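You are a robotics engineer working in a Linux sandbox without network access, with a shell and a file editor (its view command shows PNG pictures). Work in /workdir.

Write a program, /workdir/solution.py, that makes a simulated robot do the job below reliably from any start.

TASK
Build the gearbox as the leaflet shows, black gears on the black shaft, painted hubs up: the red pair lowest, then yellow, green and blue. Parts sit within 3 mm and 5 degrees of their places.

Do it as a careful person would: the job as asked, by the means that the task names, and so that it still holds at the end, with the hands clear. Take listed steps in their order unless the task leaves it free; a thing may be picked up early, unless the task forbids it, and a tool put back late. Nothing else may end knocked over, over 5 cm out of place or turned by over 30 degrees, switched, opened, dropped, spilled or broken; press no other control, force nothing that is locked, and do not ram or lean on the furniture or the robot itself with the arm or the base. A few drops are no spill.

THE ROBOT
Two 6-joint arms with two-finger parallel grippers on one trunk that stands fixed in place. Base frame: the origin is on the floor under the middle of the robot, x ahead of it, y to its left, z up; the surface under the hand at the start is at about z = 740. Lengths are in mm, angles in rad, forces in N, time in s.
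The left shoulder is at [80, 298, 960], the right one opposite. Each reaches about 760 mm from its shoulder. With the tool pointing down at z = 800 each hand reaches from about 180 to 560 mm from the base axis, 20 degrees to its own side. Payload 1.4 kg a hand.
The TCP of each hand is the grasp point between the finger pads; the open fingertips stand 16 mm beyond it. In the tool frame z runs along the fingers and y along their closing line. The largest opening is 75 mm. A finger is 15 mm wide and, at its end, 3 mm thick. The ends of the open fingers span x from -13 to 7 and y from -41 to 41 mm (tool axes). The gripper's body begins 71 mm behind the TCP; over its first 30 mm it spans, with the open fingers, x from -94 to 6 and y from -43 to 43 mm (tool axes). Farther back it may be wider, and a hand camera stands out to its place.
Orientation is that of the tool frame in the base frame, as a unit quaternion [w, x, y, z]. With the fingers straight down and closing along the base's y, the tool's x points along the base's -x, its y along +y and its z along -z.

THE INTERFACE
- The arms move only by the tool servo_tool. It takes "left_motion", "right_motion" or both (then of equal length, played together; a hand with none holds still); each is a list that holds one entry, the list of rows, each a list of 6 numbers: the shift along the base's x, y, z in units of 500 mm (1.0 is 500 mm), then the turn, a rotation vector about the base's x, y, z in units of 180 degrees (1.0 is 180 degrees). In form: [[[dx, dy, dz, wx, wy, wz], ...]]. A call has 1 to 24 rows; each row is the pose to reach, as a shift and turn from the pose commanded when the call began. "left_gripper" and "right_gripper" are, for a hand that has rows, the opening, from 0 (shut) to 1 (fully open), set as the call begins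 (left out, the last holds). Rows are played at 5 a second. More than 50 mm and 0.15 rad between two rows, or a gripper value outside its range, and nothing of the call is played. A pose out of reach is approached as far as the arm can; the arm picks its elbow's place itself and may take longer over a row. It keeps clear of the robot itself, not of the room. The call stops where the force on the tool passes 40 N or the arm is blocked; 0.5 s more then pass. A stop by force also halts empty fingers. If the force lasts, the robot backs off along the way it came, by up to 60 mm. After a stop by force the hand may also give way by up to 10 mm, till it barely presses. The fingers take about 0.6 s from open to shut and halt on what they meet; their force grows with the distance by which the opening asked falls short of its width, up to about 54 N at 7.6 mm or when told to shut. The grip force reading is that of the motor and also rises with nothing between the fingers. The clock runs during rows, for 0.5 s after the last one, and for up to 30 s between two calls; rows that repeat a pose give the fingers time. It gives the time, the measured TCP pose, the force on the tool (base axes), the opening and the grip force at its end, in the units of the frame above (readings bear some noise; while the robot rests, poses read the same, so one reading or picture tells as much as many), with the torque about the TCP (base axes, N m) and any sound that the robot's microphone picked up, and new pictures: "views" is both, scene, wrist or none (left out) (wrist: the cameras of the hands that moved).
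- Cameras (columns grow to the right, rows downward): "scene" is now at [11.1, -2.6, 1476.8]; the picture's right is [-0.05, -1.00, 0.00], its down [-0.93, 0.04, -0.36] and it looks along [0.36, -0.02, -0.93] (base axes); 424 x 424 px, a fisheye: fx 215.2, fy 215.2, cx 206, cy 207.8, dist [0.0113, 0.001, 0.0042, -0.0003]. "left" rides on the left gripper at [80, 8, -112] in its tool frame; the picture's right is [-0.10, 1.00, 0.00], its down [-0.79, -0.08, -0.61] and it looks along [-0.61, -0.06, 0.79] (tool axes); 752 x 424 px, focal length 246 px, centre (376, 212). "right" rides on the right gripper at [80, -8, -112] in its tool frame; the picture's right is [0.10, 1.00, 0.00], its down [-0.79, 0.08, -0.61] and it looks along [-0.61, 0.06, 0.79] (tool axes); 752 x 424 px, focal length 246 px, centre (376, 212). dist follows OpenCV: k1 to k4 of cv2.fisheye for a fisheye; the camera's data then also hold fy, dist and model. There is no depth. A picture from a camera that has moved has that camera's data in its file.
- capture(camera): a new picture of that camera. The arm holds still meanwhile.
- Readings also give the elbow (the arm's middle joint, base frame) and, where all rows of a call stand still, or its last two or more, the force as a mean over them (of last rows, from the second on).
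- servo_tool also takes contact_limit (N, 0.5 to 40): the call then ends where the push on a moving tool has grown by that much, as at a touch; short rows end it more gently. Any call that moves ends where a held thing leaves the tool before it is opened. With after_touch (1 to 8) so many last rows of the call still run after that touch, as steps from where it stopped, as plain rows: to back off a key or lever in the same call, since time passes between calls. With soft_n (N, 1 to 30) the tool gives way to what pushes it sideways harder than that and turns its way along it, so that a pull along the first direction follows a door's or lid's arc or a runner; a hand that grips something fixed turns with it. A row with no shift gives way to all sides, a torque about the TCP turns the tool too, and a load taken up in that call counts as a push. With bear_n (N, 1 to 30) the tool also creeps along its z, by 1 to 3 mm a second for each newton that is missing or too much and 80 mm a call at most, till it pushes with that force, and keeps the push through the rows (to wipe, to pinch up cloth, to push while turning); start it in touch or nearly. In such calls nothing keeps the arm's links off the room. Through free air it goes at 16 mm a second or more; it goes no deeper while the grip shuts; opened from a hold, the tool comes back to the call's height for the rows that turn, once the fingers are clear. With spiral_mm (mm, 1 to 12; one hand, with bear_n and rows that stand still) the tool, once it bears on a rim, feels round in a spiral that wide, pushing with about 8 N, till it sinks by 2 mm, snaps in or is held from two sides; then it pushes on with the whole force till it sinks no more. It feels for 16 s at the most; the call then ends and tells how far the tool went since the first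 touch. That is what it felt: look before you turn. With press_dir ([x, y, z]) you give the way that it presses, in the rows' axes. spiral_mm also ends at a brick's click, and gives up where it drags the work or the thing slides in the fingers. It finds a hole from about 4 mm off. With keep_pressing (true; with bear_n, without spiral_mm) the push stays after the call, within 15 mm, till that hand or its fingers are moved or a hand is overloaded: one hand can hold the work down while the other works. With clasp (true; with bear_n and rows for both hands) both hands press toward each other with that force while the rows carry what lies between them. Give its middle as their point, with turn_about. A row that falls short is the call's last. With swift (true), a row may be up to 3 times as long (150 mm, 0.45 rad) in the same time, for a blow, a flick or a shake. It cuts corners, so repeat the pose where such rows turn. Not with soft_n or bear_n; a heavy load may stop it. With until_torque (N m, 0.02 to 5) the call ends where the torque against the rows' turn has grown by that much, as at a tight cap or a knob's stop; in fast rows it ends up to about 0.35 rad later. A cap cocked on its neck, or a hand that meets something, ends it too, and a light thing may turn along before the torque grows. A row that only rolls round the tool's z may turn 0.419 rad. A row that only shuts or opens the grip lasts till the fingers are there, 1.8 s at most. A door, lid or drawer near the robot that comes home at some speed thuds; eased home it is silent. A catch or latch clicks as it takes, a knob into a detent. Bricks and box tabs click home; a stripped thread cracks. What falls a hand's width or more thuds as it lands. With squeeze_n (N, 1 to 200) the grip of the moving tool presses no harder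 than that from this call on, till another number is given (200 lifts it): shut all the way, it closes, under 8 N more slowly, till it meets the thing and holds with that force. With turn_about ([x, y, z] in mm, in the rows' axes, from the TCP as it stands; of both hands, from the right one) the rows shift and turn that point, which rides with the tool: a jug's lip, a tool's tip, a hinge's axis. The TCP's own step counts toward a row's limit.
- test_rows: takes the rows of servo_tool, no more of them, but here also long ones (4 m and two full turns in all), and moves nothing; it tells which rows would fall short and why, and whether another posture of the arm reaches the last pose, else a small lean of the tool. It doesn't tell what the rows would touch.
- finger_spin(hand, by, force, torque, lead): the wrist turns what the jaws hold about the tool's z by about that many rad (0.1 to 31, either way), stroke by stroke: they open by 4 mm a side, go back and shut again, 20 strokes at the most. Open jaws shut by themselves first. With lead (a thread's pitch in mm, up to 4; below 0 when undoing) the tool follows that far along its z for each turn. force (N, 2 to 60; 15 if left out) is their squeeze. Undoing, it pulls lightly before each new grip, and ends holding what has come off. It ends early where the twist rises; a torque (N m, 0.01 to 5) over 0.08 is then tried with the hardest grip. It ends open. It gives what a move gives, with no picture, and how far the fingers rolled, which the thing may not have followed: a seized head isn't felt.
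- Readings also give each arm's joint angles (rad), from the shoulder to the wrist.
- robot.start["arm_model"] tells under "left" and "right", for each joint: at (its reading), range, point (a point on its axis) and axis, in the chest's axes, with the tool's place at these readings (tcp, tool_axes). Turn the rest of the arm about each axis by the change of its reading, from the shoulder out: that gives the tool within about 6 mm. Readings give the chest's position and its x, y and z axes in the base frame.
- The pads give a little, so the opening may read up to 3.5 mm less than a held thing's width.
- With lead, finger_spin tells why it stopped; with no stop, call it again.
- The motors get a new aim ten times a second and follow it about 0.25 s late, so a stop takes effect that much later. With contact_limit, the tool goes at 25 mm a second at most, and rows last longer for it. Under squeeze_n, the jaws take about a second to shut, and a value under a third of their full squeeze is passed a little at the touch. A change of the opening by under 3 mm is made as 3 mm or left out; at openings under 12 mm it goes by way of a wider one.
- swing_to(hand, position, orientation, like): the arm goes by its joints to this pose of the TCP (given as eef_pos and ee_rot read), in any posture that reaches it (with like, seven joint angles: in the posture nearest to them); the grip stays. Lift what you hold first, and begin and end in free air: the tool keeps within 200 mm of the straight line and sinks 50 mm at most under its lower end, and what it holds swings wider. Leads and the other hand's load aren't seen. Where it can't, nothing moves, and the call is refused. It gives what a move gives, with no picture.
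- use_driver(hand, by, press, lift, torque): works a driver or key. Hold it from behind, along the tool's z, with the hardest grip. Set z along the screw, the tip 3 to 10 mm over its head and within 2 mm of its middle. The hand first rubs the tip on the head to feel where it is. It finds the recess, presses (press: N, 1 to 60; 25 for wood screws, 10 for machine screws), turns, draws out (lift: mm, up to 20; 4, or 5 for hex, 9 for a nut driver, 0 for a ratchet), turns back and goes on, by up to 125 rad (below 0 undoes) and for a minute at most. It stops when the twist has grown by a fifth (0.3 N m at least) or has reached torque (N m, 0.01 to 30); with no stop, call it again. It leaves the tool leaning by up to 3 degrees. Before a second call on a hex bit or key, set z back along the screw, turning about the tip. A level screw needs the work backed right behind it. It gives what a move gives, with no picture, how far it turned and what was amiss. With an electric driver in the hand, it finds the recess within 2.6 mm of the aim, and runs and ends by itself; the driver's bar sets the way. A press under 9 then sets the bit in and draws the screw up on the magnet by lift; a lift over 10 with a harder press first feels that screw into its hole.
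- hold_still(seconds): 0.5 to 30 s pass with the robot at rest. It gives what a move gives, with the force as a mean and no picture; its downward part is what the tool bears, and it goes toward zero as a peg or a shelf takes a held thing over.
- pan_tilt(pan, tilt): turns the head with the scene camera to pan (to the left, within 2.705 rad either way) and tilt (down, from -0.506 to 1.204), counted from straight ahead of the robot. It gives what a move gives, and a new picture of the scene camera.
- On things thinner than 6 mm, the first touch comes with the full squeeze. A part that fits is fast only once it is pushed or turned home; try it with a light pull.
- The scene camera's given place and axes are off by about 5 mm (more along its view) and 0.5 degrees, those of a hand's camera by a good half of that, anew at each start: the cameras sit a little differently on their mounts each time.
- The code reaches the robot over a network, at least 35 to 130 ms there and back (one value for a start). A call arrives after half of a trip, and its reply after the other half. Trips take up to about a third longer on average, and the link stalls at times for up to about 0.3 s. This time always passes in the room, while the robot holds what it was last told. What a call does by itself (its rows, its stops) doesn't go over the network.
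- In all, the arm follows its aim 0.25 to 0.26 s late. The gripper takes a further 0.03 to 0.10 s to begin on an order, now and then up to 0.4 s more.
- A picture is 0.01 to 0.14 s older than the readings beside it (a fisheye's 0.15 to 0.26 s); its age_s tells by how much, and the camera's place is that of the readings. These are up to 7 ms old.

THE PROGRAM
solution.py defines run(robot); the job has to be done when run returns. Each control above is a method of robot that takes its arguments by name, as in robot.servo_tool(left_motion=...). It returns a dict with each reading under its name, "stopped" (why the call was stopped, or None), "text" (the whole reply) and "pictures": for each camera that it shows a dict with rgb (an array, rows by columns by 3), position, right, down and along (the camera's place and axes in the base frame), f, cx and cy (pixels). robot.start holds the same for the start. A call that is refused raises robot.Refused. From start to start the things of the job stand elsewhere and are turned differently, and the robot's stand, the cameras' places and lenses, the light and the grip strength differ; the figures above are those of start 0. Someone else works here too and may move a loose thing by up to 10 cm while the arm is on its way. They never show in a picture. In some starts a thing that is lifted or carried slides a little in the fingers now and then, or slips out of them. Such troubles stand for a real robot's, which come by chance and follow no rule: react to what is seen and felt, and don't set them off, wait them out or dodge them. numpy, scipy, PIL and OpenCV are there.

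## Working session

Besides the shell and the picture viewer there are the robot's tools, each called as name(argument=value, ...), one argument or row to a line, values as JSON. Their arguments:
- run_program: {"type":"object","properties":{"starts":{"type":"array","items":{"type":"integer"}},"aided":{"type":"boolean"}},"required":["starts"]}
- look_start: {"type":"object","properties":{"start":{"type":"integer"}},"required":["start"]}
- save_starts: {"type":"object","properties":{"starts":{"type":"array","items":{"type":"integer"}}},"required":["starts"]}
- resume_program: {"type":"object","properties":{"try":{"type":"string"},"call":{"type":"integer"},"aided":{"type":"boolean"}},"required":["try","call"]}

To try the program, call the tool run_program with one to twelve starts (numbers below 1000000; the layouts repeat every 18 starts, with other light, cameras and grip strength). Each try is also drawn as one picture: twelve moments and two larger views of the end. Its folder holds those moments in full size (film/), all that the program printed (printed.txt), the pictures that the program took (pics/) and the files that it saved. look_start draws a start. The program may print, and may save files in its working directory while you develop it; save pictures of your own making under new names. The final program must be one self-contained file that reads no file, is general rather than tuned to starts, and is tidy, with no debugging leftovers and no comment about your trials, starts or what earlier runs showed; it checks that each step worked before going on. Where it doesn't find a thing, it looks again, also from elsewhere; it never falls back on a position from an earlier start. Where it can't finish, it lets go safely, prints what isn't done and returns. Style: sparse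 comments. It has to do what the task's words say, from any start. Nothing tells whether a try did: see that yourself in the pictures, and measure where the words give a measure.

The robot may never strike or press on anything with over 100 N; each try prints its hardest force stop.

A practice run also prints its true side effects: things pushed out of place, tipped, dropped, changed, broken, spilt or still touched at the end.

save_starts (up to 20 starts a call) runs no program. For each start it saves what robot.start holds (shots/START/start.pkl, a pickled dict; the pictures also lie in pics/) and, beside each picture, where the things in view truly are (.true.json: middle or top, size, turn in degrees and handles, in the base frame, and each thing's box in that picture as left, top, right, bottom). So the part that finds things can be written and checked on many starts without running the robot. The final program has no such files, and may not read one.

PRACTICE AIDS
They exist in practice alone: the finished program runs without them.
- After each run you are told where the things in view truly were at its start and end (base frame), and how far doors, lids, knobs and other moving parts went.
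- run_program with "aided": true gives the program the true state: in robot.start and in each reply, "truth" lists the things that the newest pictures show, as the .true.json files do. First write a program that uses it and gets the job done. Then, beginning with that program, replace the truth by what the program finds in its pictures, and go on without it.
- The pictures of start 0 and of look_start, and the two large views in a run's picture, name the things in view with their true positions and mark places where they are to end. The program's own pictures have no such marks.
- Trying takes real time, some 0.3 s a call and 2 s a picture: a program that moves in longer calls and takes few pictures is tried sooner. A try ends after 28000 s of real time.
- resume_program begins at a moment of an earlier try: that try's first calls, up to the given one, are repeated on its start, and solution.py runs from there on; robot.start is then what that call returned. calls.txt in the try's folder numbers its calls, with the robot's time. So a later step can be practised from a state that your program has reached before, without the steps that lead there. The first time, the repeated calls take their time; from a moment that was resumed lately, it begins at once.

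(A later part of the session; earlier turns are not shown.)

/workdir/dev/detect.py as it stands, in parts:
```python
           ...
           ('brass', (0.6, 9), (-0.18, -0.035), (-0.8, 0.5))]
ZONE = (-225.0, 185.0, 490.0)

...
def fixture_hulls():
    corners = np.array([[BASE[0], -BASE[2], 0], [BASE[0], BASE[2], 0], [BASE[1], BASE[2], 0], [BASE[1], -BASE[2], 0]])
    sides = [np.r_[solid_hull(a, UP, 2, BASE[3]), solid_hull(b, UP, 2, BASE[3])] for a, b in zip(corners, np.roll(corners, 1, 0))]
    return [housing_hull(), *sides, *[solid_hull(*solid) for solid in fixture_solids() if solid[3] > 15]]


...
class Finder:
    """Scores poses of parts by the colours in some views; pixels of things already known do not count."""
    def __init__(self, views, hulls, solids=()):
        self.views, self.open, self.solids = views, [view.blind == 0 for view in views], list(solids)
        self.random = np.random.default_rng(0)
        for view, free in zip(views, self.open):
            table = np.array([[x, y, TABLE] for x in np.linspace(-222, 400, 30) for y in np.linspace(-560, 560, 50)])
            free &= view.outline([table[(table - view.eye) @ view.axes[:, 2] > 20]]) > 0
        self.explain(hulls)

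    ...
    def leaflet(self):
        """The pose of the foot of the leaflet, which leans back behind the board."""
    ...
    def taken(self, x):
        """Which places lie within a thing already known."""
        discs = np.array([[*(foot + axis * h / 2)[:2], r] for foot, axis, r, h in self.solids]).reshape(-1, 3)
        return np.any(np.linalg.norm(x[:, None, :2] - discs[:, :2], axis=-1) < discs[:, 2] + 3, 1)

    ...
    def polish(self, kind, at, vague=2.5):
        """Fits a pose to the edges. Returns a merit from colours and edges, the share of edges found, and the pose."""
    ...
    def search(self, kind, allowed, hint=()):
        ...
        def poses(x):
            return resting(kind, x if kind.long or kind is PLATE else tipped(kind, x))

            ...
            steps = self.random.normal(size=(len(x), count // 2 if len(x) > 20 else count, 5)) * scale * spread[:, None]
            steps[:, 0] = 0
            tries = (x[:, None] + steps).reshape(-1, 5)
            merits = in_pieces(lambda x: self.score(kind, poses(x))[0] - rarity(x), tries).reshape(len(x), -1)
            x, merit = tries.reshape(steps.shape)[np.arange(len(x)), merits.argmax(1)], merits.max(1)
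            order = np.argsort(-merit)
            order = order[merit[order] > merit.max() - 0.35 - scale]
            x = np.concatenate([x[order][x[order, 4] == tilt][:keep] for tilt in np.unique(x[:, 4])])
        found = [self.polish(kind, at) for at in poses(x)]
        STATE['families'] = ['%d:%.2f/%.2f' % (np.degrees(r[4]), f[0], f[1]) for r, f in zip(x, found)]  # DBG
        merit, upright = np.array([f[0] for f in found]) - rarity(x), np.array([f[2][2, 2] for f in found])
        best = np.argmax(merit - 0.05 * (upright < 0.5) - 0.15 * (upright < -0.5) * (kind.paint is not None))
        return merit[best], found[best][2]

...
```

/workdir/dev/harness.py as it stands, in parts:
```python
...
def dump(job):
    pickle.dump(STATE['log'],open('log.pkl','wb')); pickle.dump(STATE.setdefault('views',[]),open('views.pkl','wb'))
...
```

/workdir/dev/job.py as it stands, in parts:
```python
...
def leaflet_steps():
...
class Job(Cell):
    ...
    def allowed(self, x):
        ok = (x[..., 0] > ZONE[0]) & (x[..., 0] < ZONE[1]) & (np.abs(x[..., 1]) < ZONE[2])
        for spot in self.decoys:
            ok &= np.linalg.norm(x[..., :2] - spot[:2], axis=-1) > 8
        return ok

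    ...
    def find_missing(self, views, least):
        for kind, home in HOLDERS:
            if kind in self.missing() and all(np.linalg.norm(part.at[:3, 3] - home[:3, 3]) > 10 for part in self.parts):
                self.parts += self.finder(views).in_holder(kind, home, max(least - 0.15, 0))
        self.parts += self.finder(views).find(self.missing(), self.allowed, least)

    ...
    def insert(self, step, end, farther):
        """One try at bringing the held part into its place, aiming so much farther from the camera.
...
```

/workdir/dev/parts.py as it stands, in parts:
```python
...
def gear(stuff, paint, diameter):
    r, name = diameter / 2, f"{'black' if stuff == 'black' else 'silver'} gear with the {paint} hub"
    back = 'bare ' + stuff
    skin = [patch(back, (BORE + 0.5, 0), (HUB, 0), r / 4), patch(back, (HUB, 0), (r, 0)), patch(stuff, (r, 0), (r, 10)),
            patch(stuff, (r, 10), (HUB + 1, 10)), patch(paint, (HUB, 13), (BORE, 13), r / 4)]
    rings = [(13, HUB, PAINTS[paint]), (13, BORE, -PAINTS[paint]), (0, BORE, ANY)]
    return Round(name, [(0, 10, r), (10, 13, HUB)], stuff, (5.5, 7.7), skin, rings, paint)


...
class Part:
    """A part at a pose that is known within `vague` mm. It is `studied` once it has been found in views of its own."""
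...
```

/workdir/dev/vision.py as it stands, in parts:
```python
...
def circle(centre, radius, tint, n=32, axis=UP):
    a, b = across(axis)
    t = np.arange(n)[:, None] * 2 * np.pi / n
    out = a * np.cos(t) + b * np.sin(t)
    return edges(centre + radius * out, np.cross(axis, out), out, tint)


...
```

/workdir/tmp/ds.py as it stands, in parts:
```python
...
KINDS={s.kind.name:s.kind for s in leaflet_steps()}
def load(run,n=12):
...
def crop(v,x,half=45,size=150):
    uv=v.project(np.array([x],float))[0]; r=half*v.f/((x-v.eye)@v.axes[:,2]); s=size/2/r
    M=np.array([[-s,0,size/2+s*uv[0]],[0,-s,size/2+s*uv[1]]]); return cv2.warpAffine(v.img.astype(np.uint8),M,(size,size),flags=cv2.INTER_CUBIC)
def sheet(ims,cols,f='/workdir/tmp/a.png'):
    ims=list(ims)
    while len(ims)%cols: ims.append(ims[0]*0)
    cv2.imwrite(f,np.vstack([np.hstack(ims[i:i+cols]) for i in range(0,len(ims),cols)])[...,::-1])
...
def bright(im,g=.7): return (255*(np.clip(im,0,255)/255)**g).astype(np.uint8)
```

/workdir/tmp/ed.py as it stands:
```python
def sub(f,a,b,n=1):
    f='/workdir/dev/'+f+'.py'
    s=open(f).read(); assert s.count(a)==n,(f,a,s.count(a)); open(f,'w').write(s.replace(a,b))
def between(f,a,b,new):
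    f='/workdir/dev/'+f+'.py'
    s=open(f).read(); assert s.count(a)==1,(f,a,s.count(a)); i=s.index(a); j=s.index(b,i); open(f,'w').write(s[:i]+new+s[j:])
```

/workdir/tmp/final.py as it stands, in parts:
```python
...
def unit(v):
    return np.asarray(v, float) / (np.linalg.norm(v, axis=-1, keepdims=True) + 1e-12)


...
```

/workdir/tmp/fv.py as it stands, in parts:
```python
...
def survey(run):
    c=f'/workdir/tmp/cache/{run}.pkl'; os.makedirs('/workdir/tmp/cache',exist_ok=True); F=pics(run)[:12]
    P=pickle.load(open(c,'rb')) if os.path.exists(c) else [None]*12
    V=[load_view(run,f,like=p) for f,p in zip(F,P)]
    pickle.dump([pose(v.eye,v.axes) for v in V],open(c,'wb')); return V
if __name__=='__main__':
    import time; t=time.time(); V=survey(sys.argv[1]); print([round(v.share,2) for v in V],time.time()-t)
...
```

View /workdir/tmp/a.png

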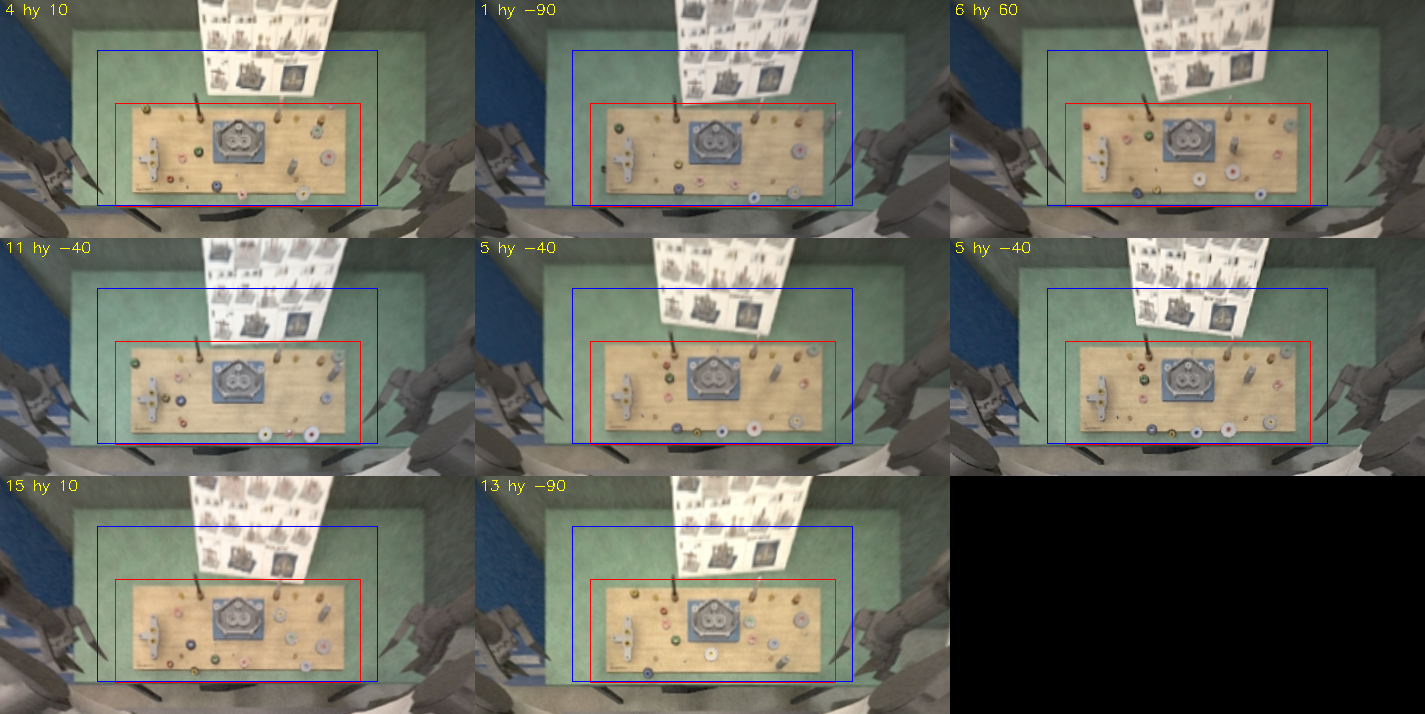

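```bash
cd /workdir/tmp && rm -rf dev_v4 && cp -r ../dev dev_v4 && python3 - <<'E'
from ed import *
sub('detect','ZONE = (-225.0, 185.0, 490.0)','ZONE = (-225.0, 290.0, 630.0)')
sub('detect','np.linspace(-222, 400, 30) for y in np.linspace(-560, 560, 50)','np.linspace(-222, 440, 30) for y in np.linspace(-640, 640, 50)')
sub('job','''        ok = (x[..., 0] > ZONE[0]) & (x[..., 0] < ZONE[1]) & (np.abs(x[..., 1]) < ZONE[2])
''','''        behind, along = np.moveaxis((x[..., :2] - self.leaflet[:2, 3]) @ self.leaflet[:2, :2], -1, 0)
        ok = (x[..., 0] > ZONE[0]) & (x[..., 0] < ZONE[1]) & (np.abs(x[..., 1]) < ZONE[2]) & ((behind < 0) | (np.abs(along) > 216))
''')
sub('detect','''        found = [self.polish(kind, at) for at in poses(x)]
''','''        x = np.r_[x, np.reshape(hint, (-1, 2)) @ np.eye(5)[:2]]
        found = [self.polish(kind, at) for at in poses(x)]
''')
E
cat > reg.py <<'E'
import sys,os
src=sys.argv[1]; os.environ['OPENBLAS_NUM_THREADS']='1'
sys.path.insert(0,src); import kin,vision,arm,parts,detect,plan
import importlib; os.environ['OFFLINE']='1'; import harness,job as J
from fv import *
import builtins,time; builtins.log=lambda *a:None; cv2.setNumThreads(1)
out={}
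for d in sorted(glob.glob('/workdir/runs/039_*')+glob.glob('/workdir/runs/04[89]_*')):
    run=os.path.basename(d)
    if run=='039_start61005': continue
    V=survey(run); t=time.time()
    job=J.Job.__new__(J.Job); job.parts=[]; job.steps=leaflet_steps(); job.decoys=[]; job.leaflet=Finder(V,fixture_hulls()).leaflet(); job.find_missing(V,.1)
    out[run]=([(p.kind.name,p.centre,p.tilt,getattr(p,'merit',1)) for p in job.parts],time.time()-t)
pickle.dump(out,open(sys.argv[2],'wb'))
E
(timeout 3000 python3 reg.py /workdir/tmp/dev_v4 reg_old.pkl > reg_old.txt 2>&1 &) ; sleep 40; (timeout 3000 python3 reg.py /workdir/dev reg_new.pkl > reg_new.txt 2>&1 &); sleep 20; cat reg_old.txt reg_new.txt; grep -n "def fit_edges" -A 36 ../dev/vision.py
```

```text
186:def fit_edges(state, x, prior, reaches):
187-    """Fits parameters x with prior information matrix `prior` about zero.
188-
189-    state(x) sets the model up and gives (view, edge samples, usable) triples.
190-    Returns x, the pictures' information matrix and the share of samples that lie on an edge.
191-    """
192-    x = np.array(x, float)
193-    info, share = np.zeros((len(x), len(x))), 0.0
194-    for reach in reaches:
195-        found, total = [], 0
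196-        for view, e, usable in state(x):
197-            usable = usable()
198-            ok, uv, n = view.match(e, reach)
199-            found.append((ok & usable, uv, n))
200-            total += usable.sum()
201-
202-        def misfit(y):
203-            return np.concatenate([np.sum((view.project(e[:, 0]) - uv) * n, 1)[ok] for (view, e, _), (ok, uv, n) in zip(state(y), found)])
204-
205-        r = misfit(x)
206-        if len(r) < 6:
207-            return x, np.zeros_like(info), 0.0
208-        jac = np.array([misfit(x + 1e-4 * d) - r for d in np.eye(len(x))]).T / 1e-4
209-        step = np.zeros(len(x))
210-        for scale in np.maximum(0.35, reach * np.array([0.6, 0.4, 0.3, 0.2, 0.2])):
211-            w = 1 / (1 + ((r + jac @ step) / scale) ** 2) ** 2 / (2 * scale) ** 2
212-            info = jac.T @ (jac * w[:, None])
213-            step = -np.linalg.solve(info + prior, jac.T @ (w * r) + prior @ x)
214-        x += step
215-        share = np.sum(np.abs(r + jac @ step) < 0.7) / total
216-    state(x)
217-    return x, info, share
218-
219-
220-def rectangle_edges(x0, x1, y, low, high, eye, tint, trim, step):
221-    out = []
222-    for a, b, o in (([x0, -y], [x0, y], [-1, 0]), ([x1, -y], [x1, y], [1, 0]), ([x0, y], [x1, y], [0, 1]), ([x0, -y], [x1, -y], [0, -1])):
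```

```bash
cd /workdir/tmp && cat > dr.py <<'E'
from fv import *
def drops():
    for f in sorted(glob.glob('/workdir/runs/050_*/drops.pkl')):
        D=pickle.load(open(f,'rb')); o=D['origin']; taken=[]
        for v in D['refs']: v.img=v.img.astype(np.float32)
        for n,d in enumerate(D['drops']):
            for v in d['views']: v.img=v.img.astype(np.float32)
            known=[Part(KINDS[k],at) for k,at,fit in d['parts']]
            T=[t for t in d['truth'] if NAMES.get(t['name'],t['name'])==d['kind']]
            T=[t for t in T if all(np.linalg.norm(np.array(t['centre'])-o-p.centre)>6 for p in known if p.kind.name==d['kind']) and all(np.linalg.norm(np.array(t['centre'])-o-c)>3 for c in taken)]
            t=min(T,key=lambda t:np.linalg.norm(np.array(t['centre'])-o)) if T else None
            c=np.array(t['centre'])-o if t else None
            yield dict(name=f.split('start')[1][:4]+'.%d'%n,kind=KINDS[d['kind']],views=d['views'],refs=D['refs'],known=known,centre=c,tilt=t and t['tilt'],earlier=list(taken),leaflet=D['leaflet'],arms=D['arms'],calls=d['calls'])
            if t: taken.append(c)
if __name__=='__main__':
    ims=[]
    for d in drops():
        c=d['centre']; print(d['name'],d['kind'].name.replace(' gear with the',''),None if c is None else c.round(),d['tilt'],'eye shift %.1f'%max(np.linalg.norm(a.eye-b.eye) for a,b in zip(d['views'],d['refs'])))
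        if c is not None and abs(c[1])<110 and -80<c[0]<100:
            v=min(d['views'],key=lambda v:np.linalg.norm((v.eye-c)[:2]/np.linalg.norm(v.eye-c)-.6*unit(c[:2])))
            im=bright(crop(v,c,55,200)).copy(); cv2.putText(im,d['name'],(3,14),0,.5,(255,255,0),1); cv2.circle(im,(100,100),2,(255,0,0),-1); ims.append(im)
    sheet(ims,8)
E
python3 dr.py
```

```text
5001.0 ball bearing [-19. -15.  36.] 0 eye shift 3.3
5001.1 black green hub [22. -9. 36.] 14 eye shift 4.0
5001.2 thrust washer [37. 28. 14.] 0 eye shift 4.0
5002.0 ball bearing [ 26. -55.  28.] 42 eye shift 4.0
5002.1 dowel pin [-35.  48.  18.] 90 eye shift 3.3
5002.2 black red hub [-36. -31.  24.] 26 eye shift 3.6
5003.0 black shaft [181. -81.  -8.] 90 eye shift 4.6
5003.1 thrust washer [-32.  46.  14.] 180 eye shift 3.8
5003.2 silver blue hub [  3. -12.  40.] 0 eye shift 3.8
5004.0 black green hub [-26.  47.  26.] 147 eye shift 2.9
5004.1 silver blue hub [-76. -11.  12.] 20 eye shift 3.2
5004.2 black blue hub [42. 35. 28.] 140 eye shift 3.0
5006.0 thrust washer [-22. -58.  14.] 0 eye shift 4.0
5006.1 thrust washer [ 35. -36.  14.] 180 eye shift 2.6
5006.2 dowel pin [-43. -29.  18.] 90 eye shift 2.4
5007.0 silver yellow hub [  1. -43.  56.] 128 eye shift 4.5
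5007.1 dowel pin [-18. -22.  56.] 0 eye shift 3.8
5007.2 shift drum [168.   0.  -0.] 90 eye shift 3.9
5008.0 thrust washer [-31. -48.  14.] 0 eye shift 4.8
5008.1 dowel pin [ 2. 59. 18.] 90 eye shift 3.4
5008.2 dowel pin [-11. -65.  18.] 90 eye shift 3.5
5009.0 silver blue hub [-34.  49.  34.] 137 eye shift 4.0
5009.1 thrust washer [ 17. -56.  14.] 0 eye shift 4.2
5009.2 dowel pin [-84.  -3.   4.] 90 eye shift 4.1
5011.0 silver blue hub [-67. -16.  22.] 63 eye shift 3.7
5011.1 shift drum [  36. -106.   24.] 116 eye shift 4.4
5011.2 dowel pin [-25. -54.  18.] 90 eye shift 2.9
5012.0 black blue hub [ -1. -20. 106.] 18 eye shift 3.5
5012.1 dowel pin [ 23. -61.  18.] 90 eye shift 4.2
5012.2 thrust washer [ 29. -53.  18.] 20 eye shift 4.0
5013.0 silver blue hub [ 6.  2. 90.] 118 eye shift 2.8
5013.1 shift drum [-38.  -2.  60.] 40 eye shift 3.3
5013.2 dowel pin [37. 45. 18.] 90 eye shift 2.9
```

View /workdir/tmp/a.png

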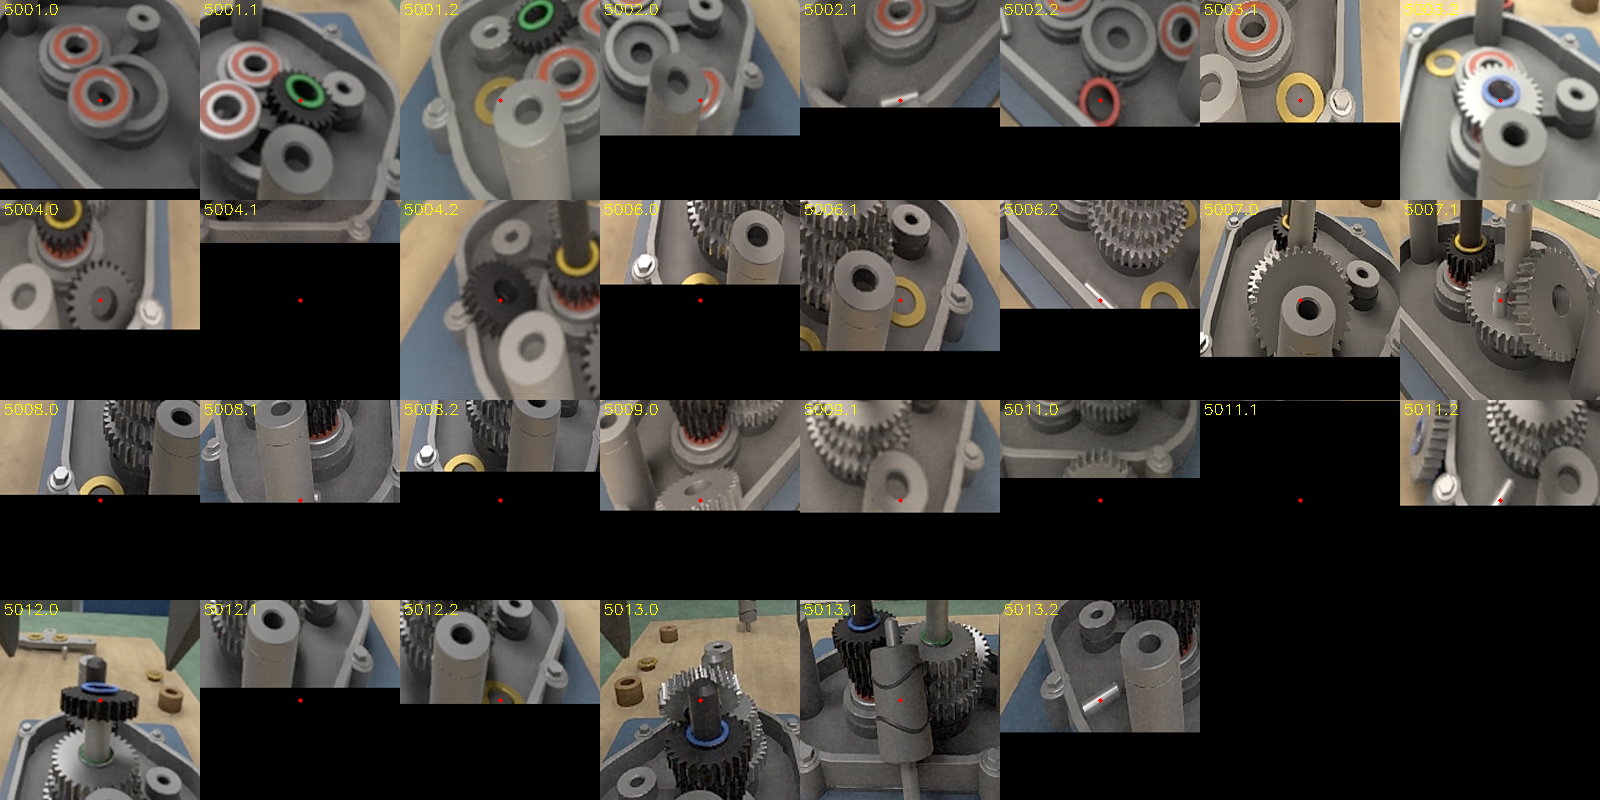

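```bash
cd /workdir; ls -la tmp/reg*; tail -5 tmp/reg_old.txt tmp/reg_new.txt; ps aux | grep reg.py | head; cat tmp/reg.py; diff -r tmp/dev_v4 dev | head -100
```

```text
-rw-r--r-- 1 agent agent 785 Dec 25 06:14 tmp/reg.py
-rw-r--r-- 1 agent agent   0 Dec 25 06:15 tmp/reg_new.txt
-rw-r--r-- 1 agent agent   0 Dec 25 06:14 tmp/reg_old.txt
agent    26131  0.0  0.0   7696  3212 ?        S    06:14   0:00 timeout 3000 python3 reg.py /workdir/tmp/dev_v4 reg_old.pkl
agent    26135  0.0  0.0   7696  3272 ?        S    06:15   0:00 timeout 3000 python3 reg.py /workdir/dev reg_new.pkl
agent    26179  0.0  0.0   4320  2652 ?        S    06:16   0:00 grep reg.py
import sys,os
src=sys.argv[1]; os.environ['OPENBLAS_NUM_THREADS']='1'
sys.path.insert(0,src); import kin,vision,arm,parts,detect,plan
import importlib; os.environ['OFFLINE']='1'; import harness,job as J
from fv import *
import builtins,time; builtins.log=lambda *a:None; cv2.setNumThreads(1)
out={}
for d in sorted(glob.glob('/workdir/runs/039_*')+glob.glob('/workdir/runs/04[89]_*')):
    run=os.path.basename(d)
    if run=='039_start61005': continue
    V=survey(run); t=time.time()
    job=J.Job.__new__(J.Job); job.parts=[]; job.steps=leaflet_steps(); job.decoys=[]; job.leaflet=Finder(V,fixture_hulls()).leaflet(); job.find_missing(V,.1)
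    out[run]=([(p.kind.name,p.centre,p.tilt,getattr(p,'merit',1)) for p in job.parts],time.time()-t)
pickle.dump(out,open(sys.argv[2],'wb'))
diff -r tmp/dev_v4/detect.py dev/detect.py
16c16
< ZONE = (-225.0, 185.0, 490.0)
---
> ZONE = (-225.0, 290.0, 630.0)
103c103
<             table = np.array([[x, y, TABLE] for x in np.linspace(-222, 400, 30) for y in np.linspace(-560, 560, 50)])
---
>             table = np.array([[x, y, TABLE] for x in np.linspace(-222, 440, 30) for y in np.linspace(-640, 640, 50)])
224a225
>         x = np.r_[x, np.reshape(hint, (-1, 2)) @ np.eye(5)[:2]]
diff -r tmp/dev_v4/job.py dev/job.py
187c187,188
<         ok = (x[..., 0] > ZONE[0]) & (x[..., 0] < ZONE[1]) & (np.abs(x[..., 1]) < ZONE[2])
---
>         behind, along = np.moveaxis((x[..., :2] - self.leaflet[:2, 3]) @ self.leaflet[:2, :2], -1, 0)
>         ok = (x[..., 0] > ZONE[0]) & (x[..., 0] < ZONE[1]) & (np.abs(x[..., 1]) < ZONE[2]) & ((behind < 0) | (np.abs(along) > 216))tail: option used in invalid context -- 5
```

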